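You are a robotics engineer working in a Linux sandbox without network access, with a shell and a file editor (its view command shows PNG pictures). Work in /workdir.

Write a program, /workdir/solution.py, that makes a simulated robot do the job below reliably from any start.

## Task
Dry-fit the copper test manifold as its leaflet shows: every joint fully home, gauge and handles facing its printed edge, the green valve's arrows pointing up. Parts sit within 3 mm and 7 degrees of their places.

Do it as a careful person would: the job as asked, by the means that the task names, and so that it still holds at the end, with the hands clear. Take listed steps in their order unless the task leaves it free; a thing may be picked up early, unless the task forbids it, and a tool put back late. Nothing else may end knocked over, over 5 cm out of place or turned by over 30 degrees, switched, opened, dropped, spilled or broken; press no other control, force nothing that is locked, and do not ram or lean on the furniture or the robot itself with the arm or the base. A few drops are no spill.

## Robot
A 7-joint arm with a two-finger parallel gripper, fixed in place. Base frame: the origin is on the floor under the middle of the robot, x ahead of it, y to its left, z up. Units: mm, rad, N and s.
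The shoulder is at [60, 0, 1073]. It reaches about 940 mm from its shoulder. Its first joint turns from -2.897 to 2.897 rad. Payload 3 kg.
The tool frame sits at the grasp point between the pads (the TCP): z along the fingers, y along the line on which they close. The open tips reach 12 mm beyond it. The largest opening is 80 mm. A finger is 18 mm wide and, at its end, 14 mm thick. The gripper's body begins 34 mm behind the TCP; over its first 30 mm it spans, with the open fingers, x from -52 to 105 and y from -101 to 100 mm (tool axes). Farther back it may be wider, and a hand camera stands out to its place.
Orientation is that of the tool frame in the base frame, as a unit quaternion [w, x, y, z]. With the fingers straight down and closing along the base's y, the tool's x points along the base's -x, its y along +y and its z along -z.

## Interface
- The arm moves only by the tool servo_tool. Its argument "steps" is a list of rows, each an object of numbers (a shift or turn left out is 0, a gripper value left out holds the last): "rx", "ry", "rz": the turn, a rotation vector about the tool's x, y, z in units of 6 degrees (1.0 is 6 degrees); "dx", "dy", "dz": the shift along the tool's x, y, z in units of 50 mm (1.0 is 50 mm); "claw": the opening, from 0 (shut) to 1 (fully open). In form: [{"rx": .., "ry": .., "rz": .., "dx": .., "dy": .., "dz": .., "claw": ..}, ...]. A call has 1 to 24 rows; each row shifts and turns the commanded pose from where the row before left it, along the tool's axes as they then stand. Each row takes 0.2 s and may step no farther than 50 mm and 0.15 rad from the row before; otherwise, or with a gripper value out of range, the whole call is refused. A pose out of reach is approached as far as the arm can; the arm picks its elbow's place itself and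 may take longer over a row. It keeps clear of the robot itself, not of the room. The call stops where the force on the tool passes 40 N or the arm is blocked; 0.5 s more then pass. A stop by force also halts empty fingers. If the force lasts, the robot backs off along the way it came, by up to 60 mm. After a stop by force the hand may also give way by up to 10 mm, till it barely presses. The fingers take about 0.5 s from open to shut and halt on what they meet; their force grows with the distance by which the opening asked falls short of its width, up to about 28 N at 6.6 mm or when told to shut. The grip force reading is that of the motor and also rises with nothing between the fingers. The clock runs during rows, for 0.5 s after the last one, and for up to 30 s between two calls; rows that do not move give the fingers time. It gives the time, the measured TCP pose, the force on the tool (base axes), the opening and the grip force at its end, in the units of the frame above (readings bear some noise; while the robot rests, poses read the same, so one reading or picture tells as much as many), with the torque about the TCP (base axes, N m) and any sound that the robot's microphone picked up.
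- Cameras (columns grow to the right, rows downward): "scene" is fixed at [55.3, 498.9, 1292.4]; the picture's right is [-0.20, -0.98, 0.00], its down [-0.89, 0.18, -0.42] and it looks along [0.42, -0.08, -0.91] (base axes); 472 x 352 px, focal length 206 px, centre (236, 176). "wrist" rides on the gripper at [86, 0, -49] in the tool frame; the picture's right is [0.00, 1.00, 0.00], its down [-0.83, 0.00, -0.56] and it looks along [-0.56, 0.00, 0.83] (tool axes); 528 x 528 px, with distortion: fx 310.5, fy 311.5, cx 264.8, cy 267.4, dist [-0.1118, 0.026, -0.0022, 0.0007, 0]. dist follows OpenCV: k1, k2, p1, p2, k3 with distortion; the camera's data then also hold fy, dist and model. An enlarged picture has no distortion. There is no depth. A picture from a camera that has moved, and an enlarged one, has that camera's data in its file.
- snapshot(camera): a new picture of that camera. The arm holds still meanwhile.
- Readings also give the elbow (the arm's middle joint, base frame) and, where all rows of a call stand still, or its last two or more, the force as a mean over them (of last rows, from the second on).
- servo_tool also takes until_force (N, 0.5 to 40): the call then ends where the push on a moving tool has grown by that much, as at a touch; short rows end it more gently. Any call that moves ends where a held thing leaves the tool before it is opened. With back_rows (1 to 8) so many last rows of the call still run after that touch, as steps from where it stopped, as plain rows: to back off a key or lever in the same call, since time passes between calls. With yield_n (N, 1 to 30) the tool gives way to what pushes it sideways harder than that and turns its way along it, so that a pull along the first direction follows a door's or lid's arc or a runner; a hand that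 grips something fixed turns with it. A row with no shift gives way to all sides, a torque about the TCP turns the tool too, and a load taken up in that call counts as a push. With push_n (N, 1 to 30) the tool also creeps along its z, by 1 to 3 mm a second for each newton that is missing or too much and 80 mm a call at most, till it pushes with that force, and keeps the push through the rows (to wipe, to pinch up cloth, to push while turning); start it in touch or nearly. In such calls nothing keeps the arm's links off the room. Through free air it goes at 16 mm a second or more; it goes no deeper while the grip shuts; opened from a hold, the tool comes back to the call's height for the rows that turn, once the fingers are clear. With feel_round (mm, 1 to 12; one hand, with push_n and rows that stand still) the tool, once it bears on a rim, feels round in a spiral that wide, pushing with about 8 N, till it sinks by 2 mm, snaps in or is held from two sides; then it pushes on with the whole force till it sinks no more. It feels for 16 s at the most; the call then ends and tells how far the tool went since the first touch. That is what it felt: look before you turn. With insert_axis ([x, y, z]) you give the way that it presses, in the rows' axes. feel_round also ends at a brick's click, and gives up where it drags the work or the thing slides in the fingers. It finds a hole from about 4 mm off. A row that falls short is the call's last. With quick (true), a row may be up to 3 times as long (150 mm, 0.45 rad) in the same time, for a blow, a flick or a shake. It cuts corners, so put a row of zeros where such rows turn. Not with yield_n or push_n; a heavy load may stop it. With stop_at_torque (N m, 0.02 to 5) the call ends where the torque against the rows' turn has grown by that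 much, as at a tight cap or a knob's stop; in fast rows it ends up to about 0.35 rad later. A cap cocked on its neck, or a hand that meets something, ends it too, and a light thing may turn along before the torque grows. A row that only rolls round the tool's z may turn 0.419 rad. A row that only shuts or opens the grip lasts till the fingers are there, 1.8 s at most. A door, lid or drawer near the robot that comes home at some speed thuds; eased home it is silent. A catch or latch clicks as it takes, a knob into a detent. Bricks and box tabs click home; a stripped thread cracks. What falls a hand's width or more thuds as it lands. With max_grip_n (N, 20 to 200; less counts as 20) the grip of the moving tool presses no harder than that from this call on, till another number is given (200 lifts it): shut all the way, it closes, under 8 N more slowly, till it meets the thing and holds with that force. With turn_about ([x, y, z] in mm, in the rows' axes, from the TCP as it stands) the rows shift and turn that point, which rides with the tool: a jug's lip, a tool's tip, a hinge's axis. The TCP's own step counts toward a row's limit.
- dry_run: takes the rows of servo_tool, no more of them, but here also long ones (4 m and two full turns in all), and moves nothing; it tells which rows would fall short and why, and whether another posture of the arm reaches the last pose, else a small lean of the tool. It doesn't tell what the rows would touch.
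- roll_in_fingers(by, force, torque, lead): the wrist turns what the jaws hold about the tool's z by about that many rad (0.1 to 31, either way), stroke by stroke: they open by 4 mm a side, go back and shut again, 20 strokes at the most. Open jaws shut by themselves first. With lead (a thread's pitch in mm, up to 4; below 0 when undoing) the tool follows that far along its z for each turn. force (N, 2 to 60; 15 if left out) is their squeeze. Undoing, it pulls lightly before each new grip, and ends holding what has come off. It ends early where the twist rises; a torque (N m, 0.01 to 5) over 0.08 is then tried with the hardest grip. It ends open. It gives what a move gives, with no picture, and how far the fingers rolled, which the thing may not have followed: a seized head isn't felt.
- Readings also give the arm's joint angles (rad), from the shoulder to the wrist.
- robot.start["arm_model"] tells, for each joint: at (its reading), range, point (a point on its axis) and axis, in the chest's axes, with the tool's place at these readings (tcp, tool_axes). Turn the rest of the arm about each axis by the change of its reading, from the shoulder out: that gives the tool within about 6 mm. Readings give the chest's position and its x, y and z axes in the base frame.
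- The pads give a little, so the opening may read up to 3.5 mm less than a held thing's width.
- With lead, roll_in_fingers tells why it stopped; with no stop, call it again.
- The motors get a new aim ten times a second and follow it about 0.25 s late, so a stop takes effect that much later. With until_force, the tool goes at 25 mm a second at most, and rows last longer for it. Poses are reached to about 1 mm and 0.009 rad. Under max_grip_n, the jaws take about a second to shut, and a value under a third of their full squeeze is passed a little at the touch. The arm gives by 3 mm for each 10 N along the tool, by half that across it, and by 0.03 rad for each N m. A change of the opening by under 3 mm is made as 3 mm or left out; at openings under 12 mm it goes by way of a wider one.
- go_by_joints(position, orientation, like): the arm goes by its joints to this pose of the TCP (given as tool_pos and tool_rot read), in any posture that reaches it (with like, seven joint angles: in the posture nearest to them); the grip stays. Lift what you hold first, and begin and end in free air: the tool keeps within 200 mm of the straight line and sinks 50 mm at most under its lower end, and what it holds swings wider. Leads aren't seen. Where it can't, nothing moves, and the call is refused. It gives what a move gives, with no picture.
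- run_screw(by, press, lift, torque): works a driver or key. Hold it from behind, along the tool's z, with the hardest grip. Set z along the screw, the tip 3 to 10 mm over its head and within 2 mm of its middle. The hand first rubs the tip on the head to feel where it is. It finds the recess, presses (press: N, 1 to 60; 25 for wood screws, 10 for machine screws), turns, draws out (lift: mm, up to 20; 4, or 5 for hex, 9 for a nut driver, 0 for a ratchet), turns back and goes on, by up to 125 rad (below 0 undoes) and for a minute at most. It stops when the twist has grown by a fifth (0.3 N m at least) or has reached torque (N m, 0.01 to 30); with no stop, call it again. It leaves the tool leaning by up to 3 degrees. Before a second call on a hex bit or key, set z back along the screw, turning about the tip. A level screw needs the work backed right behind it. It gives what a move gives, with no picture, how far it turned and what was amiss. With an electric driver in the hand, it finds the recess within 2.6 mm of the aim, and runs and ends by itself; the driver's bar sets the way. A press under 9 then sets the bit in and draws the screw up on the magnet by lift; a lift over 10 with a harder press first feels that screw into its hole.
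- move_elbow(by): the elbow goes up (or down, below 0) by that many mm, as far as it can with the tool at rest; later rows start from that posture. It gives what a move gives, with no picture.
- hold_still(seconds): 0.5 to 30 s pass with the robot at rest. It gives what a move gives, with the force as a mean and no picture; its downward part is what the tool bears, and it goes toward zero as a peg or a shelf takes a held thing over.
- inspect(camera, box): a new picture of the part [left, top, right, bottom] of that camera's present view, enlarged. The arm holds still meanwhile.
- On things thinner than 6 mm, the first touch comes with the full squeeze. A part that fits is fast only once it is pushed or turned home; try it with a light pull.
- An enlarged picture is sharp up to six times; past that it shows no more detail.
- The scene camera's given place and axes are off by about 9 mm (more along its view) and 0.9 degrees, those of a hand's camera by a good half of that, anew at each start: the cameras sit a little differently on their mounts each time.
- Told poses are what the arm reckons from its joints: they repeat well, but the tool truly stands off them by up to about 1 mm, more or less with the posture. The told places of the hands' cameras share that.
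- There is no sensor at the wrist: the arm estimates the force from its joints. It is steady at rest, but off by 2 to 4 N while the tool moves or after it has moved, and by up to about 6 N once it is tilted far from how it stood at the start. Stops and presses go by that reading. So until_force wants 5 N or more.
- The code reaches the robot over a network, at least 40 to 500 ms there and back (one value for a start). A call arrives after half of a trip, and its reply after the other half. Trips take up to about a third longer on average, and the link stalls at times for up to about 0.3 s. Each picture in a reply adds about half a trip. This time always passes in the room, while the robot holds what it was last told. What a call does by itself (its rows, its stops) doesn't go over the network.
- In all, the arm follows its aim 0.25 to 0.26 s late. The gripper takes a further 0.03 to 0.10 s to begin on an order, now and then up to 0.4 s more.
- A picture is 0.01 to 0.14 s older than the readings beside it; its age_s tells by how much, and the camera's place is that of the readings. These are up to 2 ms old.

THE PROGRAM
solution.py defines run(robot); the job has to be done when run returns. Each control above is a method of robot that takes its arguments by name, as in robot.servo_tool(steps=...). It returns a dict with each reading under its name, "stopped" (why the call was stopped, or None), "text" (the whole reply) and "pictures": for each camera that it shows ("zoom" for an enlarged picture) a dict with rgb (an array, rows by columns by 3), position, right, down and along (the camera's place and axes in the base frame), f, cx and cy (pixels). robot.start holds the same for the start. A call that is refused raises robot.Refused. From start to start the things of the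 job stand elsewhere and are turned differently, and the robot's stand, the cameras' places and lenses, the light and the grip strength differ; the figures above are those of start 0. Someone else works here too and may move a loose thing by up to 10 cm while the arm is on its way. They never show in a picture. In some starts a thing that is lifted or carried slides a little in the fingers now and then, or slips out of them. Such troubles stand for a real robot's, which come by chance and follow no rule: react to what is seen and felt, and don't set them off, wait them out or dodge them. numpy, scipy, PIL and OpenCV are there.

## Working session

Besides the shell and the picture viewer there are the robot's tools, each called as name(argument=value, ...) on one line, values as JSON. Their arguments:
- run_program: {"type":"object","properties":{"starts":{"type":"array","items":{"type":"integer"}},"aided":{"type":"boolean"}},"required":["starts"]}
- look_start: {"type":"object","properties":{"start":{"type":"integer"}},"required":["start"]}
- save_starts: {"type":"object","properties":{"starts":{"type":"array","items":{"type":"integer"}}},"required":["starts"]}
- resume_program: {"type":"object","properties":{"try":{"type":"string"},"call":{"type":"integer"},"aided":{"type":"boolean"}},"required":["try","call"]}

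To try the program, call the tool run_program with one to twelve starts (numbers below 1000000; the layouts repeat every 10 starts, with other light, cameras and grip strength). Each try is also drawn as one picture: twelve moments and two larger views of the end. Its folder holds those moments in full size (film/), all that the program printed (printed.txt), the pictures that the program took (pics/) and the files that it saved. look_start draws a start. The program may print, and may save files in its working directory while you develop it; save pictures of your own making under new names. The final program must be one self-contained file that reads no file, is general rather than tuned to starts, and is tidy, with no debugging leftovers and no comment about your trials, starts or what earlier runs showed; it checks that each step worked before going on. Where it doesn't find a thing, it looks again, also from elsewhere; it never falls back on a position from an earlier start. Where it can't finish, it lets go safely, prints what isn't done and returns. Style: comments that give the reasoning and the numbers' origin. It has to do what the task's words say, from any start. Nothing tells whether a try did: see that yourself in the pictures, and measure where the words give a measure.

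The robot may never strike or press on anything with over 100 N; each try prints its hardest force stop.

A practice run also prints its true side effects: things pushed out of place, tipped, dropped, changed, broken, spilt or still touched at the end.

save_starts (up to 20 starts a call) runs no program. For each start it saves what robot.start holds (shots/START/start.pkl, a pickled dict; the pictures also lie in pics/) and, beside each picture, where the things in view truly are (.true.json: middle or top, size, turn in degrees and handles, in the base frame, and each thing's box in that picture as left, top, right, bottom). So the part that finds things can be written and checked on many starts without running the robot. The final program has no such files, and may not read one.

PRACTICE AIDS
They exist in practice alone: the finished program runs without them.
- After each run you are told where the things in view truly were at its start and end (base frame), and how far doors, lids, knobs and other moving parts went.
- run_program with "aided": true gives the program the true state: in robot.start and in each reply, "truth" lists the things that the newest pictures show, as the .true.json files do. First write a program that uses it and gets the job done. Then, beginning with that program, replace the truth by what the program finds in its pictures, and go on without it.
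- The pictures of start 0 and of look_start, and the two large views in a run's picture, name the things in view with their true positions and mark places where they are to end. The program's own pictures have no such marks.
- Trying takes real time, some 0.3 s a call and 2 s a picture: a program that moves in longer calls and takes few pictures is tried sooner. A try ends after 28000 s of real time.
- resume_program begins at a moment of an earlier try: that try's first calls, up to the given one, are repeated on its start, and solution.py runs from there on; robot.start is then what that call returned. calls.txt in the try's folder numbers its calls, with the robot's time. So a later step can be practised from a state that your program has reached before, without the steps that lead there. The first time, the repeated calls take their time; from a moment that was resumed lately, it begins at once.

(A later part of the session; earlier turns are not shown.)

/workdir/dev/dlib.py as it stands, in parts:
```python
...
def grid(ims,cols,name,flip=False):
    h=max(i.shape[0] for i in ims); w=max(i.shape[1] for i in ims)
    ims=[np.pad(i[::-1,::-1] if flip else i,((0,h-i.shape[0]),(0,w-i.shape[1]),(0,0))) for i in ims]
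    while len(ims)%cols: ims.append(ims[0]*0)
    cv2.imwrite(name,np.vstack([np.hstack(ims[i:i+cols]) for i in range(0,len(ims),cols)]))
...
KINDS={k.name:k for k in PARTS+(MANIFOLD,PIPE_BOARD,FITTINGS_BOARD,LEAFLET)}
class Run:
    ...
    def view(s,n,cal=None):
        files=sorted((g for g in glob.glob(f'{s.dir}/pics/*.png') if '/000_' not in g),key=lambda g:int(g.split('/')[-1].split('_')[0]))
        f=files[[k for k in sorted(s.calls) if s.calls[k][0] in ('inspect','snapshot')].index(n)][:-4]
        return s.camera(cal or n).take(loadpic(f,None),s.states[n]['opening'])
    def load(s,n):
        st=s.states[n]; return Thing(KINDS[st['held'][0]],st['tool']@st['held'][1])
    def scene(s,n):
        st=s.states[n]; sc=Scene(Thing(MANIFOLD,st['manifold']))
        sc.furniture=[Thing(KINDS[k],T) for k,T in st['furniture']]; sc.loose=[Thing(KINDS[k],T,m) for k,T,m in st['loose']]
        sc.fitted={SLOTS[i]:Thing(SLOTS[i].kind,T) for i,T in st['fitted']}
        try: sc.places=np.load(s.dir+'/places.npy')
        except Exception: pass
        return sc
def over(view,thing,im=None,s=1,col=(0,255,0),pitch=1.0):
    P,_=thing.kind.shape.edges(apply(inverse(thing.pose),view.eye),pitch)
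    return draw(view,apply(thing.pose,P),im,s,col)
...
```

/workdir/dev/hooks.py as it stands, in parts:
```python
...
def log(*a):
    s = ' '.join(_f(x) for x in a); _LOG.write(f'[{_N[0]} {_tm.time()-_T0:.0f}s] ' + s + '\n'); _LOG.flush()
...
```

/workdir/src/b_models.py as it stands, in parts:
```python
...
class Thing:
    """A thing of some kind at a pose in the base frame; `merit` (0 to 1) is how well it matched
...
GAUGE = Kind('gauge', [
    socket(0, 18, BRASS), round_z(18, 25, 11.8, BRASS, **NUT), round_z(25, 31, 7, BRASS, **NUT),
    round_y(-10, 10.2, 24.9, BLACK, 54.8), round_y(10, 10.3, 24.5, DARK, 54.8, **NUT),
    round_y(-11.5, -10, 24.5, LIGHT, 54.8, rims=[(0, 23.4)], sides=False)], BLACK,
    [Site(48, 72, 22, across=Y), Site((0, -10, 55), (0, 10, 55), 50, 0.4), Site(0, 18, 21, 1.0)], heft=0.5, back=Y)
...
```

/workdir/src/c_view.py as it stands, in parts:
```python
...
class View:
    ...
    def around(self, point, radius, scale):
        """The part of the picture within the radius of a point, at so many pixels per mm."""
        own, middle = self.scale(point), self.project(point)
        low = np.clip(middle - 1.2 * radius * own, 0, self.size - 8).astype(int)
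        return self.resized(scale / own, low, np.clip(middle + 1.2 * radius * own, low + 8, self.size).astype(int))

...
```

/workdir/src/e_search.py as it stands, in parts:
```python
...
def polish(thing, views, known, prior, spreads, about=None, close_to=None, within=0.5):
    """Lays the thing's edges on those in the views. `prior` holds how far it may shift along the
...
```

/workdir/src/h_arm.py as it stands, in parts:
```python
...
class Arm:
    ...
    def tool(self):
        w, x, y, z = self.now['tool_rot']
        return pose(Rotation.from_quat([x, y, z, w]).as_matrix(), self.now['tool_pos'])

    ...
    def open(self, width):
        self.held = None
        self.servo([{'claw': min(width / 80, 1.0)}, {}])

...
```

```bash
cd /workdir/dev && export OMP_NUM_THREADS=1 OPENBLAS_NUM_THREADS=1 && cat > g1.py <<'E'
exec(open('dlib.py').read())
r=Run('032_start94')
for n in range(515,592): print(n,r.calls[n][0],{k:v for k,v in r.calls[n][1].items() if k not in('like','position','orientation','camera')}) if r.calls[n][0]!='go_by_joints' and n<560 else None
ims=[]
for n in (529,531,533,539,549,560):
    v=r.view(n); sc=r.scene(n+1); im=over(v,r.load(n+1) if False else Thing(GAUGE,v.tool@r.states[n+1]['held'][1]),pitch=2.5)
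    for t in sc.fitted.values(): im=over(v,t,im,col=(255,0,255),pitch=3)
    ims.append(im)
grid(ims,3,'/workdir/view/a.png',True)
E
python g1.py
```

```text
515 servo_tool {}
516 servo_tool {}
517 inspect {'box': [133, 134, 376, 376]}
518 servo_tool {}
519 servo_tool {}
520 servo_tool {'until_force': 8}
521 servo_tool {}
522 servo_tool {}
523 servo_tool {}
524 servo_tool {}
525 servo_tool {}
526 servo_tool {}
527 servo_tool {}
528 servo_tool {}
529 inspect {'box': [101, 245, 384, 528]}
530 servo_tool {}
531 inspect {'box': [118, 280, 365, 528]}
532 servo_tool {}
533 inspect {'box': [118, 281, 365, 528]}
534 servo_tool {}
535 servo_tool {}
536 servo_tool {'until_force': 7}
537 servo_tool {'push_n': 12, 'feel_round': 5, 'insert_axis': [-0.4598453955320946, 0.0038421348123787447, 0.887990681374537]}
538 servo_tool {}
539 inspect {'box': [117, 280, 365, 528]}
540 servo_tool {}
541 inspect {'box': [117, 279, 366, 528]}
542 servo_tool {}
543 servo_tool {}
544 servo_tool {'until_force': 7}
545 servo_tool {'push_n': 12, 'feel_round': 5, 'insert_axis': [-0.4652303006015227, 0.010615344179199654, 0.8851260259817094]}
546 servo_tool {}
547 inspect {'box': [117, 280, 366, 528]}
548 servo_tool {}
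549 inspect {'box': [118, 280, 366, 528]}
550 servo_tool {}
551 servo_tool {}
552 servo_tool {'until_force': 7}
553 servo_tool {'push_n': 12, 'feel_round': 5, 'insert_axis': [-0.45693339036372865, 0.020423010965026245, 0.8892664265527125]}
554 servo_tool {}
555 servo_tool {}
556 servo_tool {}
557 servo_tool {}
558 servo_tool {}
559 servo_tool {}
```

View /workdir/view/a.png

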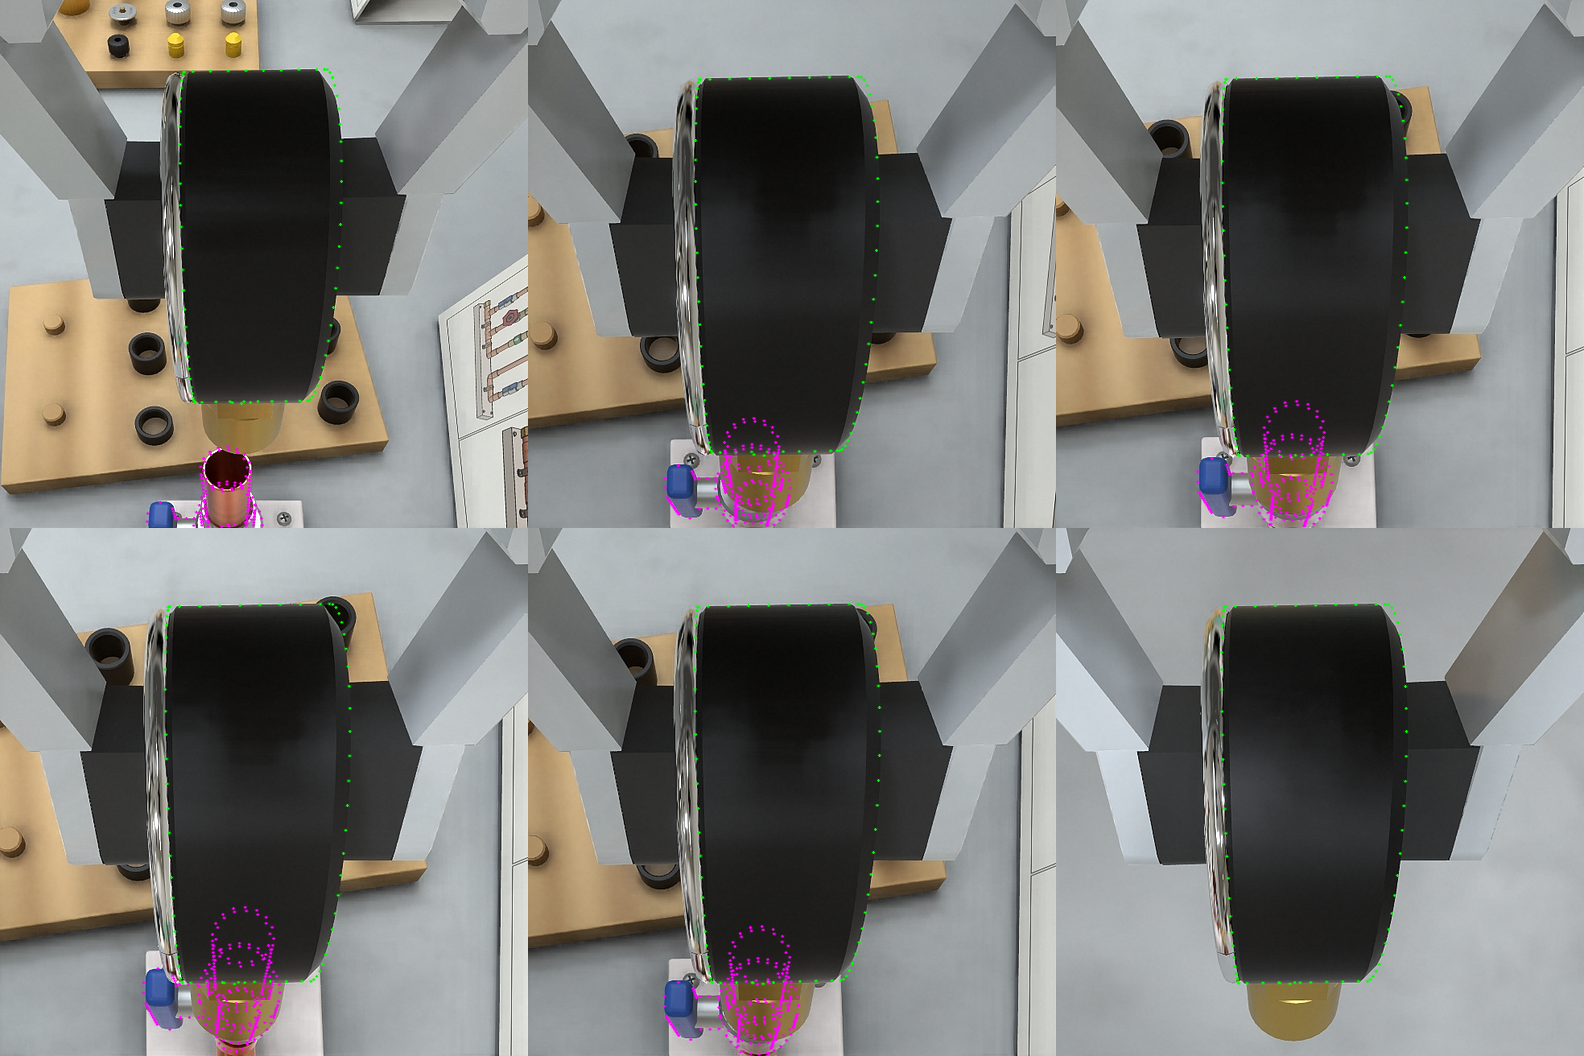

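```bash
cd /workdir && ls runs | tr '\n' ' '; echo; cat src/c_view.py | sed -n 1,245p
```

```text
002_start1 003_start2 004_start2 005_start9 006_start12 006_start2 006_start22 006_start32 007_start2 008_start2 009_start10 009_start11 009_start12 009_start13 009_start14 009_start15 009_start16 009_start17 009_start18 009_start19 010_start13 010_start14 011_start12 011_start13 011_start14 011_start15 012_start20 012_start21 012_start28 012_start42 013_start21 013_start23 013_start24 013_start26 013_start27 013_start29 014_start24 014_start25 014_start27 014_start36 015_start25 015_start51 015_start52 015_start53 015_start54 015_start56 015_start57 015_start58 016_start25 017_start25 018_start25 019_start25 020_start25 021_start60 021_start61 021_start62 021_start63 021_start68 021_start69 022_start62 023_start62 024_start64 024_start65 024_start66 024_start67 024_start69 024_start72 025_start67 026_start67 027_start73 027_start77 027_start78 027_start80 027_start81 027_start82 028_start73 028_start77 028_start78 028_start80 028_start81 028_start82 029_start80 030_start80 031_start80 032_start94 


# ----------------------------------------------------------------------------- pictures

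def told_pose(picture):
    axes = np.column_stack([picture[k] for k in ('right', 'down', 'along')])
    return pose(Rotation.from_matrix(axes).as_matrix(), picture['position'])


def ramp(value, zero, one):
    return np.clip((value - zero) / (one - zero), 0, 1)


class Camera:
    """What all pictures of the hand camera share."""

    def __init__(self, in_tool):
        self.in_tool = in_tool      # its told pose in the tool's frame
        self.error = np.eye(4)      # its true pose, seen from the told one
        self.cast = np.zeros(2)     # the tint that it gives the grey bench

    def take(self, picture, opening):
        """The picture as a View, with the lens's distortion taken out and the fingers masked."""
        rgb, usable = picture['rgb'], np.ones(picture['rgb'].shape[:2], np.uint8)
        K = np.array([[picture['f'], 0, picture['cx'] - 0.5],
                      [0, picture.get('fy', picture['f']), picture['cy'] - 0.5], [0, 0, 1]])
        if picture.get('dist') is not None:
            border = len(rgb) // 20     # room for the edges, which barrel distortion drew in
            lens, K = K, K + [[0, 0, border], [0, 0, border], [0, 0, 0]]
            size = tuple(int(n) + 2 * border for n in rgb.shape[1::-1])
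            maps = cv2.initUndistortRectifyMap(lens, np.array(picture['dist'], float), None, K, size, cv2.CV_32FC1)
            rgb = cv2.remap(rgb, *maps, cv2.INTER_CUBIC, borderMode=cv2.BORDER_REPLICATE)
            usable = cv2.remap(usable, *maps, cv2.INTER_NEAREST)
        return View(self, rgb, K, told_pose(picture), usable, opening)


class View:
    """A pinhole picture with the pose and opening of the gripper that took it."""

    def __init__(self, camera, rgb, K, told, usable, opening):
        self.camera, self.rgb, self.K, self.told = camera, rgb, K, told
        self.usable, self.opening = usable, opening
        self.tool = told @ inverse(camera.in_tool)
        self.size = np.array(rgb.shape[1::-1])

    @property
    def pose(self):
        return self.told @ self.camera.error

    @property
    def eye(self):
        return self.pose[:3, 3]

    @property
    def matrix(self):
        return self.K @ inverse(self.pose)[:3]

    def pixels(self, points):
        """Pixels of points in the camera's frame; far outside for those behind the lens."""
        uvw = points @ self.K.T
        return np.where(uvw[..., 2:] < 20, -1e4, uvw[..., :2] / np.maximum(uvw[..., 2:], 20))

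    def project(self, points):
        return self.pixels(apply(inverse(self.pose), points))

    def rays(self, uv):
        """Directions in the base frame through these pixels, each one unit deep."""
        return np.column_stack([uv, np.ones(len(uv))]) @ (self.pose[:3, :3] @ np.linalg.inv(self.K)).T

    def inside(self, uv, margin=1):
        return ((uv >= margin) & (uv <= self.size - 1 - margin)).all(-1)

    def scale(self, point):
        """Pixels per mm at a point."""
        return self.K[0, 0] / max(apply(inverse(self.pose), point)[2], 20)

    def clear(self, pad=1.5):
        """Where the picture shows the room: inside the lens's field and beside the fingers."""
        mask, into = self.usable.copy(), inverse(self.camera.in_tool @ self.camera.error)
        for box in fingers(self.opening, pad):
            uv = self.pixels(apply(into, box.corners))
            cv2.fillConvexPoly(mask, cv2.convexHull(np.clip(uv, -9e3, 9e3).astype(np.int32)), 0)
        return mask

    def sees(self, points):
        return sample(self.clear(), self.project(points)) > 0

    def resized(self, gain, low=0, high=None):
        """The picture, or its part between two corners, enlarged by the gain."""
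        low, high = low + np.zeros(2, int), self.size if high is None else high
        size = np.maximum(np.round((high - low) * gain), 8).astype(int)
        window = np.s_[low[1]:high[1], low[0]:high[0]]
        rgb = cv2.resize(self.rgb[window], tuple(size), interpolation=cv2.INTER_AREA if gain < 1 else cv2.INTER_CUBIC)
        usable = cv2.resize(self.usable[window], tuple(size), interpolation=cv2.INTER_NEAREST)
        gain, move = size / (high - low), np.eye(3)
        move[:2] = np.column_stack([np.diag(gain), (0.5 - low) * gain - 0.5])
        return View(self.camera, rgb, move @ self.K, self.told, usable, self.opening)

    def around(self, point, radius, scale):
        """The part of the picture within the radius of a point, at so many pixels per mm."""
        own, middle = self.scale(point), self.project(point)
        low = np.clip(middle - 1.2 * radius * own, 0, self.size - 8).astype(int)
        return self.resized(scale / own, low, np.clip(middle + 1.2 * radius * own, low + 8, self.size).astype(int))

    def tint(self):
        """Red and blue against green, as logarithms: these don't change with light or shadow.
        The offset keeps the noise of dark pixels small."""
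        level = np.log(self.rgb + np.float32(8))
        return level[..., [0, 2]] - level[..., 1:2] - np.float32(self.camera.cast)

    def colours(self):
        """How well each pixel fits each colour, from 0 to 1. Hue tells the materials apart; blur
        against the bench only lowers the strength, so that may be low unless wood is close."""
        tint = self.tint()
        strength, hue = cv2.cartToPolar(*cv2.split(tint), angleInDegrees=True)
        light = self.rgb.max(2).astype(np.float32)

        def band(low, high, soft):
            return ramp(np.abs((hue - (low + high) / 2 + 180) % 360 - 180), (high - low) / 2 + soft, (high - low) / 2)

        fits = np.ones((ANY + 1,) + light.shape, np.float32)
        fits[COPPER] = band(-44, -20, 7) * ramp(strength, 0.15, 0.3)
        fits[BRASS] = np.maximum(band(-90, -58, 6) * ramp(strength, 0.55, 0.7),
                                 band(-90, -69, 5) * ramp(strength, 0.2, 0.35))
        fits[BLUE] = band(110, 150, 15) * ramp(strength, 0.15, 0.35)
        fits[RED] = band(-8, 20, 8) * ramp(strength, 0.3, 0.6)
        fits[GREEN] = band(-190, -125, 15) * ramp(strength, 0.5, 0.75)
        fits[BLACK] = ramp(light, 75, 50) * ramp(strength, 0.45, 0.3)
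        fits[WOOD] = band(-63, -52, 6) * ramp(strength, 0.2, 0.3) * ramp(strength, 0.7, 0.55)
        fits[TAN] = band(-80, -54, 6) * ramp(strength, 0.2, 0.35)
        fits[PAPER] = band(-100, -55, 15) * ramp(strength, 0.02, 0.04) * ramp(strength, 0.14, 0.1)
        fits[LIGHT] = ramp(light, 90, 120) * ramp(strength, 0.3, 0.2)
        fits[DARK] = ramp(light, 120, 90) * ramp(strength, 0.45, 0.3)
        fits[GREY] = ramp(strength, 0.22, 0.12) * ramp(light, 40, 70) * (1 - 0.65 * fits[PAPER])
        return fits

    def tones(self):
        """Brightness and two colour differences. Colour counts more, since glints on the metal
        make strong edges of brightness where the shape has none."""
        mix = np.array([[0.2, 0.2, 0.2], [1, -1, 0], [0, 1, -1]], np.float32)
        return cv2.GaussianBlur(self.rgb.astype(np.float32) @ mix.T, (0, 0), 0.7)

    def grain(self):
        """Direction of the edges as (cos, sin) of twice the normal's angle; its length tends to
        1 at any edge well above the noise, so that faint and strong edges count alike."""
        tones = self.tones()
        gx, gy = (cv2.Sobel(tones, cv2.CV_32F, *d, scale=0.125) for d in ((1, 0), (0, 1)))
        xx, xy, yy = (gx * gx).sum(2), (gx * gy).sum(2), (gy * gy).sum(2)
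        return np.stack([xx - yy, 2 * xy]) / (xx + yy + 3 + 4 * np.median(xx + yy))

    def render(self, things):
        """The depth and colour of the nearest of these things at each pixel."""
        step = 1 if self.size.max() < 250 else 2
        depth = np.full(-(-self.size[::-1] // step), np.inf, np.float32)
        colour = np.full(depth.shape, -1, np.int8)
        for thing in things:
            T = inverse(thing.pose)
            eye, camera = apply(T, self.eye), inverse(T @ self.pose)
            for solid in thing.kind.shape.solids:
                uv = self.pixels(apply(camera, solid.corners)) / step
                if (uv[:, 0] < -4e3).all():
                    continue
                low, high = np.maximum(uv.min(0), 0).astype(int), np.minimum(uv.max(0) + 2, depth.shape[::-1]).astype(int)
                if (uv[:, 0] < -4e3).any():
                    low, high = (0, 0), depth.shape[::-1]
                if high[0] > low[0] and high[1] > low[1]:
                    window = np.s_[low[1]:high[1], low[0]:high[0]]
                    v, u = np.mgrid[window]
                    rays = self.rays(np.column_stack([u.ravel(), v.ravel()]) * step + (step - 1) / 2)
                    t = solid.entry(eye, rays @ T[:3, :3].T).reshape(u.shape)
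                    colour[window][t < depth[window]] = solid.colour
                    depth[window] = np.minimum(depth[window], t)
        return [m.repeat(step, 0).repeat(step, 1)[:self.size[1], :self.size[0]] for m in (depth, colour)]


def sample(image, uv):
    """Bilinear values at any array of pixels; zero outside the picture."""
    flat = np.asarray(uv, np.float32).reshape(-1, 2)
    rows = max(1, -(-len(flat) // 1024))
    grid = np.resize(flat, (rows, 1024, 2)) if len(flat) else np.zeros((1, 1, 2), np.float32)
    out = cv2.remap(image, grid, None, cv2.INTER_LINEAR)
    return out.reshape((-1,) + image.shape[2:])[:len(flat)].reshape(uv.shape[:-1] + image.shape[2:])


class Sight:
    """Model edges to be laid on one view's edges: place(x) takes the model to the camera's
    frame, and outline(x) gives its visible edge points and their tangents."""

    def __init__(self, view, outline, place):
        self.view, self.outline, self.place, self.tones = view, outline, place, view.tones()

    def nearest_edges(self, uv, normal, spread):
        """For each point, the offset along its normal (pixels) to the likeliest edge, and a weight."""
        steps = np.arange(-int(2.5 * spread) - 3, int(2.5 * spread) + 4)
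        line = uv[:, None] + steps[:, None] * normal[:, None]
        aside = np.stack([normal[:, 1], -normal[:, 0]], -1)[:, None]
        profile = sum(sample(self.tones, line + k * aside) for k in (-1.5, 0, 1.5)) / 3
        slope = np.linalg.norm(profile[:, 2:] - profile[:, :-2], axis=2) / 2
        left, mid, right = slope[:, :-2], slope[:, 1:-1], slope[:, 2:]
        strength = mid ** 2 / (mid ** 2 + 2.5 ** 2)
        merit = ((mid >= left) & (mid > right)) * strength * mid ** 0.3
        merit = merit * np.exp(-0.5 * (steps[2:-2] / spread) ** 2) * self.view.inside(line[:, 2:-2], 3)
        i, best = np.arange(len(uv)), merit.argmax(1)
        bend = np.minimum(left[i, best] - 2 * mid[i, best] + right[i, best], -1e-6)
        offset = steps[2:-2][best] + np.clip(0.5 * (left[i, best] - right[i, best]) / bend, -1, 1)
        return offset, strength[i, best] * (merit[i, best] > 0)


def align(sights, start, prior, spreads, within=0.5):
    """Moves the numbers `start` till model edges lie on the pictures' edges. `prior` is how far
    each number may be off, and `spreads` the distances (mm) within which edges are sought, from
    wide to narrow. Gives the numbers and the share of edges that is met within so many mm."""
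    x, prior = np.array(start, float), np.array(prior, float)
    for spread in spreads:
        outlines = [sight.outline(x) for sight in sights]
        for _ in range(3):
            weights, push = np.diag(1 / prior ** 2), (start - x) / prior ** 2
            met = total = 0
            for sight, (points, tangents) in zip(sights, outlines):
                if len(points) < 5:
                    continue
                view, T = sight.view, sight.place(x)
                uv = view.pixels(apply(T, points))
                along = unit(view.pixels(apply(T, points + 0.2 * tangents)) - uv)
                normal = np.column_stack([-along[:, 1], along[:, 0]])
                scale = view.K[0, 0] / max(apply(T, points)[:, 2].mean(), 20)
                width = max(spread * scale, 0.8)
                offset, weight = sight.nearest_edges(uv, normal, width)
                met += np.sum(weight * (np.abs(offset) < max(within * scale, 1.0)))
                total += len(points)
                # Neighbouring points err together, so each counts as good to 0.6 mm only.
                weight = weight / (1 + (offset / (0.7 * width)) ** 2) ** 2 / max(0.6 * scale, 1.5) ** 2
                J = np.column_stack([
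                    np.sum((view.pixels(apply(sight.place(x + step), points)) - uv) * normal, 1) / step.sum()
                    for step in np.diag(prior * 1e-3)])
                J[np.abs(J).max(1) > 1e4] = 0
                weights += J.T @ (J * weight[:, None])
                push += J.T @ (weight * offset)
            x += np.linalg.solve(weights, push)
    return x, met / max(total, 1)


def motion(x):
    """Six numbers as a small motion: a shift and a turn."""
    return pose(rot(x[3:6]), x[:3])
```

```bash
cd /workdir/dev && export OMP_NUM_THREADS=1 OPENBLAS_NUM_THREADS=1 && grep -n "GAUGE\b" ../src/b_models.py | head; sed -n '/^GAUGE/,/^[A-Z]* =/p' ../src/b_models.py; cat > g2.py <<'E'
import re,glob,numpy as np
for f in sorted(glob.glob('/workdir/runs/0[123]*/log.txt')):
    if int(f.split('/')[3][:3])<13: continue
    L=open(f).read().split('\n'); kind='?'; n=0
    for i,l in enumerate(L):
        m=re.match(r'\[\d+ \d+s\] examine (\D+) \[',l)
        if m: kind=m[1]
        m=re.match(r'\[(\d+) \d+s\] load \[(.*?)\] \[(.*?)\] (\S+) (\S+)',l)
        if m:
            s=np.array(m[2].split(),float); a=np.array(m[3].split(),float); n+=1
            if abs(a).max()>3 or abs(s).max()>2.5: print(f.split('/')[3],m[1],kind,s,a,m[4],m[5],L[i+1].split(']',1)[1].strip()[:50])
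E
python g2.py
```

```text
145:GAUGE = Kind('gauge', [
182:PARTS = (SHORT, MEDIUM, LONG, COCK, WHEEL, CHECK, TAIL, SILENCER, GAUGE, BEND)
205:            Slot(SILENCER, s5), Slot(GAUGE, s1), Slot(BEND, s3, r4)]
GAUGE = Kind('gauge', [
    socket(0, 18, BRASS), round_z(18, 25, 11.8, BRASS, **NUT), round_z(25, 31, 7, BRASS, **NUT),
    round_y(-10, 10.2, 24.9, BLACK, 54.8), round_y(10, 10.3, 24.5, DARK, 54.8, **NUT),
    round_y(-11.5, -10, 24.5, LIGHT, 54.8, rims=[(0, 23.4)], sides=False)], BLACK,
    [Site(48, 72, 22, across=Y), Site((0, -10, 55), (0, 10, 55), 50, 0.4), Site(0, 18, 21, 1.0)], heft=0.5, back=Y)
BEND = Kind('return bend', [Tube(arch(np.linspace(0, 180, 48)), 8.25, COPPER)] + [
013_start29 117 silencer [-0.91  0.03 -0.88] [-0.21  6.13  0.24] 0.63 0.78 T:[ 0.2 -0.8 -0.4] yaw - tilt 1/6
013_start29 488 silencer [-1.16  0.07 -1.39] [-0.02  6.28 -0.01] 0.75 0.98 T:[-0.9  0.8 -0.7] yaw - tilt 0/6
014_start25 106 short riser [ 0.21 -0.02  7.51] [-0.23  0.33  0.  ] 0.66 0.95 T:[-0.3 -0.6 -0.1] yaw - tilt 1/1
014_start25 381 short riser [ 9.01 -0.88  2.34] [ 0.27  0.35 -1.77] 0.39 0.52 T:[-13.   11.8  13.5] yaw - tilt 48/2
014_start25 383 short riser [10.76 -0.02  3.24] [-0.04 -8.72 -0.64] 0.46 0.67 T:[-9.9  8.4 23. ] yaw - tilt 48/9
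014_start25 385 short riser [10.41 -0.36  4.29] [ 0.11  4.9  -0.21] 0.35 0.64 T:[-13.3  13.1  32.7] yaw - tilt 40/5
014_start27 135 medium riser [ 0.1  -0.02  2.62] [0.18 1.66 0.14] 0.97 0.97 T:[ 0.3  0.3 -0.6] yaw - tilt 2/2
014_start27 389 wheel valve [ 0.15 -0.32  4.7 ] [-0.1   1.3   2.41] 0.82 0.91 T:[-0.3  0.3  0.1] yaw -0.4 tilt 2/2
014_start27 391 wheel valve [ 0.06 -0.1   0.64] [0.47 1.57 3.41] 0.90 0.90 T:[ 0.2  0.6 -0.2] yaw -0.1 tilt 1/1
014_start27 557 silencer [-1.55  0.08 -1.88] [-0.28 16.75  0.07] 0.78 0.94 T:[-1.6  2.5 -2. ] yaw - tilt 0/17
014_start27 565 silencer [ 0.21 -0.07  1.16] [ 0.25 -6.9   0.02] 0.92 0.98 T:[-1.   1.1 -0.7] yaw - tilt 16/7
014_start36 528 silencer [-0.7   0.01 -0.54] [ 0.02  6.35 -0.01] 0.77 0.98 T:[-0.3  0.1  0.1] yaw - tilt 0/6
015_start56 94 short riser [0.27 0.11 3.09] [ 0.18 -0.68  0.  ] 0.98 0.98 T:[ 0.1  0.  -0. ] yaw - tilt 0/1
016_start25 103 short riser [-3.03  0.02  0.75] [-0.01  6.86  0.02] 0.69 0.99 T:[-2.8 -0.1  1.5] yaw - tilt 179/7
016_start25 248 short riser [ 0.24 -0.01  0.34] [ 0.    6.87 -0.  ] 0.91 0.99 T:[-3.3 -1.1 -1.8] yaw - tilt 1/7
018_start25 164 short riser [-1.87  0.12 -0.33] [ 0.67 17.06 -0.1 ] 0.70 0.89 T:[ 1.4 -3.  -1. ] yaw - tilt 17/17
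021_start60 60 silencer [ 0.01 -1.32  0.5 ] [-0.65 -0.1  -3.18] 0.77 0.77 T:[ 3.6  0.1 -0.5] yaw - tilt 92/90
021_start60 107 short riser [-0.99 -0.13  8.02] [ 0.36 -1.54  0.  ] 0.61 0.96 T:[ 0.9 -0.6 -1.3] yaw - tilt 2/2
021_start61 310 wheel valve [-5.44  0.02  0.47] [ 0.11 15.54 -0.06] 0.69 0.95 T:[1.  1.4 3.4] yaw 0.0 tilt 1/16
021_start62 55 return bend [-2.77 -0.3  -0.42] [-0.37 -1.71 -0.09] 0.94 0.94 T:[0.8 0.6 1.1] yaw 0.4 tilt 0/2
021_start62 581 silencer [-1.48 -0.44 -2.73] [-0.59  6.27  4.05] 0.50 0.84 T:[ 1.3 -0.2 -3.4] yaw - tilt 90/84
021_start68 149 medium riser [ 3.38  0.03 10.38] [ 0.32  0.86 -0.13] 0.69 0.97 T:[-0.4 -1.2 -0.2] yaw - tilt 1/1
024_start67 240 short riser [ 0.4  -0.03  0.16] [ -0.   -17.16  -0.  ] 0.80 0.95 T:[7.6 3.8 0.7] yaw - tilt 1/17
024_start67 486 short riser [0.76 0.21 0.28] [ 0.04  7.29 -0.  ] 0.60 0.68 T:[ 1.1  1.2 -0. ] yaw - tilt 2/7
024_start67 491 short riser [-6.87 -0.   -2.96] [-0.3  10.28  0.06] 0.40 0.64 T:[-0.6 -0.5  1.3] yaw - tilt 1/10
024_start67 499 short riser [-13.05   0.06   1.63] [ -0.22 -42.89   0.  ] 0.66 0.76 T:[ -3.1 -10.   -3.7] yaw - tilt 8/43
024_start67 584 wheel valve [2.54 0.74 2.04] [-0.98 17.3   4.15] 0.40 0.67 T:[ 0.1 -0.9 -0.4] yaw -4.0 tilt 24/17
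024_start69 488 silencer [-0.7  -0.08 -1.16] [ 0.05  6.27 -0.  ] 0.80 0.93 T:[-1.5  1.4 -0.9] yaw - tilt 1/6
025_start67 20 short riser [-1.31  0.1  -0.69] [ 0.47 -7.42 -0.06] 0.72 0.85 T:[ 0.3  0.5 -0.4] yaw - tilt 2/4
025_start67 87 short riser [-7.39  0.19 -2.17] [  0.32 -19.25   0.05] 0.62 0.82 T:[-0.4 -8.5 -1.7] yaw - tilt 3/19
025_start67 90 short riser [1.32 0.   2.34] [0.3  9.17 0.09] 0.71 0.78 T:[-0.5 -6.1  2.2] yaw - tilt 3/10
025_start67 94 short riser [ 2.44  0.07 -1.08] [ 0.38 10.37  0.07] 0.74 0.94 T:[ 1.4 -2.2  1.5] yaw - tilt 10/10
025_start67 152 short riser [-8.75  0.27  2.82] [-0.12 -4.6   0.02] 0.74 0.89 T:[-5.7  4.6  2.6] yaw - tilt 3/3
025_start67 155 short riser [ 2.76 -0.16 -1.3 ] [ 0.12  1.89 -0.02] 0.93 0.93 T:[-2.3 -3.5  1.8] yaw - tilt 1/2
025_start67 210 short riser [-10.83   0.38   4.87] [-0.13 -6.63  0.01] 0.66 0.89 T:[-1.7 -9.1  3.2] yaw - tilt 2/2
025_start67 343 short riser [-0.83  0.09 -0.94] [ 0.55 -7.18  0.03] 0.72 0.83 T:[ 0.  0. -1.] yaw - tilt 2/5
025_start67 408 short riser [-10.59   0.35   0.82] [  0.3  -17.57   0.05] 0.65 0.85 T:[  3.5 -12.5   0.2] yaw - tilt 2/21
025_start67 411 short riser [-0.35  0.1   1.74] [-0.38  6.56 -0.1 ] 0.68 0.81 T:[  3.2 -12.7   3.2] yaw - tilt 2/14
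025_start67 416 short riser [ 0.5  -0.01 -1.22] [-1.000e-02  1.746e+01 -0.000e+00] 0.69 0.80 T:[ 7.9 -2.2  6.6] yaw - tilt 15/17
025_start67 421 short riser [ 2.66 -0.18 -1.31] [ 0.59  2.61 -0.07] 0.93 0.93 T:[-3.6 -4.5  3.3] yaw - tilt 2/3
025_start67 497 short riser [-0.83 -0.26 -1.05] [ 0.64 -6.66 -0.09] 0.76 0.81 T:[ 0.3  0.3 -0.8] yaw - tilt 2/4
025_start67 561 short riser [-12.66  -0.17   2.21] [-9.000e-02 -1.554e+01 -1.000e-02] 0.62 0.75 T:[-14.2   1.8   2.4] yaw - tilt 3/16
025_start67 564 short riser [ 1.5   0.21 -0.28] [-0.25  9.54 -0.05] 0.66 0.83 T:[-9.7  1.   3.8] yaw - tilt 3/7
025_start67 569 short riser [ 1.72 -0.01 -0.94] [0.08 8.63 0.  ] 0.80 0.92 T:[ 0.6 -5.7  5.2] yaw - tilt 4/9
025_start67 707 short riser [-14.4    0.81   4.24] [-1.36 -4.63 -0.33] 0.60 0.86 T:[  7.2 -11.7   6.3] yaw - tilt 3/8
025_start67 714 short riser [-10.39  -0.45  -3.07] [-2.000e-02  3.781e+01 -0.000e+00] 0.71 0.81 T:[11.4 -4.8 13.2] yaw - tilt 9/38
025_start67 802 short riser [-6.64  0.82 -0.48] [-0.64 -8.29 -0.17] 0.64 0.81 T:[-2.  -8.   0.8] yaw - tilt 3/13
025_start67 805 short riser [-0.73 -0.17  3.38] [-0.39  6.78 -0.11] 0.72 0.82 T:[-1.9 -7.2  3.9] yaw - tilt 2/6
025_start67 811 short riser [ 1.74 -0.38 -0.23] [0.98 7.96 0.14] 0.78 0.91 T:[3.2 2.5 4.5] yaw - tilt 5/8
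025_start67 874 short riser [-9.18  0.41  1.65] [ 0.43 -8.19  0.03] 0.70 0.85 T:[ 6.5 -8.4  2.7] yaw - tilt 3/8
025_start67 878 short riser [ 0.98 -0.08 -0.9 ] [ 0.85 17.4  -0.  ] 0.71 0.90 T:[-2.4 -5.8  4.8] yaw - tilt 9/18
026_start67 79 short riser [-0.88  0.05 -1.36] [ 0.04 -6.55  0.04] 0.91 0.98 T:[-0.6 -2.1  0.5] yaw - tilt 0/7
028_start73 62 silencer [-1.43 -0.23 -2.74] [ 7.000e-02  1.688e+01 -1.000e-02] 0.66 0.80 T:[-0.9 -0.3 -2.1] yaw - tilt 1/17
028_start73 66 silencer [-0.09 -0.    0.33] [ 0.07 -6.97 -0.02] 0.78 0.89 T:[-0.4 -0.1 -2.3] yaw - tilt 17/7
028_start73 509 short riser [-2.79 -0.07  0.97] [0.17 1.54 0.08] 0.73 0.85 T:[-1.9 -0.4  2.1] yaw - tilt 0/2
028_start82 334 wheel valve [ 0.28 -0.2   2.66] [-0.27  0.63  0.96] 0.81 0.87 T:[ 0.7 -0.7  0.1] yaw -0.0 tilt 1/1
032_start94 493 silencer [-2.4  -0.18 -2.93] [-0.74 16.13 -0.19] 0.83 0.95 
032_start94 529 gauge [ 1.98 -0.18 -0.76] [-1.000e-02 -1.603e+01 -3.600e-01] 0.87 0.98 
```

```bash
cd /workdir/dev && export OMP_NUM_THREADS=1 OPENBLAS_NUM_THREADS=1 && cat > g3.py <<'E'
exec(open('dlib.py').read())
def log(*a): pass
ims=[]
for name,n in (('013_start29',488),('014_start27',557),('021_start61',310),('024_start67',240),('028_start73',62),('032_start94',493)):
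    r=Run(name); v=r.view(n); k=KINDS[r.states[n]['held'][0]]
    a=polish(Thing(k,v.tool@r.states[n]['held'][1]),[v],[],[1.2, 0.6, 1.5, 0.015, 0.025, 0.03], (2, 1, 0.5), v.tool, within=1)
    b=Thing(k,v.tool@r.states[n+1]['held'][1])
    w=v.around(a.centre,k.shape.reach+5,260/1.2/(k.shape.reach+5))
    im=over(w,a,pitch=1.5); im=over(w,b,im,col=(255,0,255),pitch=1.5); ims.append(im)
grid(ims,3,'/workdir/view/a.png',True)
E
python g3.py; sed -n 95,182p ../src/b_models.py
```

```text
def riser(name, length):
    tube = round_z(0, length, 7.95, COPPER, rims=[(0, 7.95), (1, 7.95), (0, 7.0), (1, 7.0)])
    sites = [Site(max(length - 45, length / 2 - 10), length, 16)]
    sites += [Site(length / 2 - 15, length - 30, 16, 0.3)] if length > 100 else []
    sites += [end_to_end(length)] if length < 80 else []
    return Kind(name, [tube], COPPER, sites, spins=True, twin=Y)


def arch(degrees):
    """Points on the middle line of the return bend."""
    turn = np.radians(degrees)
    return np.stack([37.5 * np.cos(turn), 0 * turn, 18.9 + 37.5 * np.sin(turn)], -1)


def handwheel():
    """The middle line of the red wheel's rim, which has six lobes."""
    turn = np.linspace(0, 2 * np.pi, 85)
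    radius = 19.2 + 2.0 * np.cos(6 * turn) + 0.8 * np.cos(12 * turn)
    return np.column_stack([radius * np.cos(turn), 0 * turn - 55.5, 28 + radius * np.sin(turn)])


SHORT, MEDIUM, LONG = riser('short riser', 50), riser('medium riser', 75), riser('long riser', 147)
COCK = Kind('ball cock', [
    socket(0, 20, GREY), socket(60, 40, GREY), round_z(19.2, 40.8, 14, GREY),
    round_y(-13, -23, 6, GREY, 30, rims=[]), Box((-6.4, -31.9, 9), (6.4, -22.1, 51), BLUE, r=2.9)], BLUE,
    [Site(42, 60, 21, 0.2), Site(18, 42, 28), end_to_end(60)]
    # Across body and handle; a cock that lies rests on its handle, 13 degrees off level.
    + [Site((0, -9, 18), (0, -9, 42), 46.5, 0.6 + abs(tilt), across=rot(Z * tilt) @ Y) for tilt in (0, 0.22, -0.22)],
    twin=Y, heft=0.5)
WHEEL = Kind('wheel valve', [
    socket(0, 20, BRASS, 10.2, chamfered=False), socket(56, 36, BRASS, 10.2, chamfered=False),
    round_y(12, 8, 10, BRASS, 28, **NUT), round_y(8, -13, 14, BRASS, 28, rims=[]),
    round_y(-13, -21.4, 14.6, BRASS, 28, rims=[]), round_y(-21, -24.5, 13, BRASS, 28, **NUT),
    round_y(-24, -30, 8.4, BRASS, 28, rims=[]), round_y(-30, -41, 9.7, BRASS, 28, **NUT),
    round_y(-41, -47, 3.5, BRASS, 28, **NUT), round_y(-46.5, -51, 6.6, RED, 28, rims=[(0, 6.6)]),
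    round_y(-51.5, -57.5, 18, ANY, 28, **NUT), Tube(handwheel(), 4.4, RED)], RED,
    [Site(44, 56, 21), Site((0, 6, 28), (0, -20, 28), 28.5, 0.2), end_to_end(56)]
    + [Site(*handwheel()[[i - 5, i + 5]], 9, 1.2, across=Y) for i in range(0, 84, 7)], twin=Y, heft=1.0, slouch=0.05)
CHECK = Kind('check valve', [
    socket(0, 20, BRASS), socket(58, 38, BRASS), round_z(18.7, 20, 13, BRASS, **NUT),
    round_z(20, 38, 13.25, GREEN), round_z(38, 39.3, 13, BRASS, **NUT)], GREEN,
    [Site(40, 58, 21, 0.2), Site(0, 18, 21, 0.2), Site(18, 40, 26), end_to_end(58)], spins=True, heft=0.4)
TAIL = Kind('hose tail', [
    round_z(0, 21, 7.9, BRASS, rims=[(0, 7.9)]), round_z(21, 31, 10.8, BRASS, **NUT),
    round_z(31, 50, 5.4, BRASS, rims=[(1, 4.7), (1, 3.0)])], BRASS,
    [Site(21, 31, 22), Site(31, 50, 11, 0.5), Site(0, 21, 16, 0.8), end_to_end(50)], spins=True)
SILENCER = Kind('silencer', [
    socket(0, 18, BRASS), round_z(18, 25, 11.8, BRASS, **NUT),
    round_z(25, 50.5, 11, TAN, r1=7, rims=[(1, 6.7)])], BRASS,
    [Site(18, 25, 24), Site(0, 18, 21, 0.8), end_to_end(51)], spins=True)
GAUGE = Kind('gauge', [
    socket(0, 18, BRASS), round_z(18, 25, 11.8, BRASS, **NUT), round_z(25, 31, 7, BRASS, **NUT),
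    round_y(-10, 10.2, 24.9, BLACK, 54.8), round_y(10, 10.3, 24.5, DARK, 54.8, **NUT),
    round_y(-11.5, -10, 24.5, LIGHT, 54.8, rims=[(0, 23.4)], sides=False)], BLACK,
    [Site(48, 72, 22, across=Y), Site((0, -10, 55), (0, 10, 55), 50, 0.4), Site(0, 18, 21, 1.0)], heft=0.5, back=Y)
BEND = Kind('return bend', [Tube(arch(np.linspace(0, 180, 48)), 8.25, COPPER)] + [
    round_z(0, 17.3, 10.1, COPPER, x, rims=[(0.02, 10.1), (1, 10.1), (0, 8.1)], bore=8.1) for x in (-37.5, 37.5)], COPPER,
            [Site(arch(t - 12), arch(t + 12), 16.5, cost) for t, cost in ((90, 0), (50, 0.8), (15, 1.0))]
            + [Site((37.5, 0, 0), (37.5, 0, 19), 20, 1.0)], twin=Z)

# The manifold's frame lies on the bench under the middle socket: x runs from the capped end,
# and the printed edge is at -y.
SOCKETS = (-150.0, -75.0, 0.0, 75.0, 150.0)
MANIFOLD = Kind('manifold', [
    Box((-199.9, -44.8, -0.5), (199.9, 44.8, 17.8), GREY),
    Cone((-185, 0, 31), (0, 0, 31), 8.3, 8.3, COPPER, rims=[]),
    Cone((75, 0, 31), (150, 0, 31), 8.3, 8.3, COPPER, rims=[]),
    Cone((-202, 0, 31), (-184, 0, 31), 10, 10, BRASS, **NUT)]
    + [socket(59.6, 28, COPPER, 10, x, chamfered=False) for x in SOCKETS]
    + [Cone((x - 18.5, 0, 31), (x + 18.5, 0, 31), 9.8, 9.8, COPPER, rims=[]) for x in SOCKETS[:2]]
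    + [Box((x - 7, -y, 18), (x + 7, y, z), ANY, sides=False)
       for x in (-112.5, -37.5, 112.5) for y, z in ((10, 42), (27, 24))]
    + [round_z(18, 21.5, 4.3, ANY, x, y, rims=[(0.3, 4.3)], sides=False)
       for x in (-188, 188) for y in (-33, 33)], COPPER)


def pegs(*places):
    return [round_z(18, 34, 7, TAN, x, y, rims=[(1, 7)]) for x, y in places]


PIPE_BOARD = Kind('pipe board', [Box((-82.5, -125, 0), (82.5, 125, 18), WOOD)] + pegs((-37.5, -90), (37.5, -90))
                  + [round_z(18, 33.5, 12, BLACK, x, y, rims=[(1, 12)], bore=8.5)
                     for x in (-55, 0, 55) for y in (-25, 35, 95)], WOOD)
FITTINGS_BOARD = Kind('fittings board', [Box((-85, -135, 0), (85, 135, 18), WOOD)] + pegs(
    (-39.5, 99), (45, 100), (-44, 30.5), (41, 35), (-45, -84), (40, -94.5)), WOOD)
# An A3 sheet that leans back by 30 degrees.
LEAFLET = Kind('leaflet', [Box((-210, 0, 5), (210, 3, 303), PAPER, pose(rot(-X * np.pi / 6)))], PAPER)
PARTS = (SHORT, MEDIUM, LONG, COCK, WHEEL, CHECK, TAIL, SILENCER, GAUGE, BEND)
```

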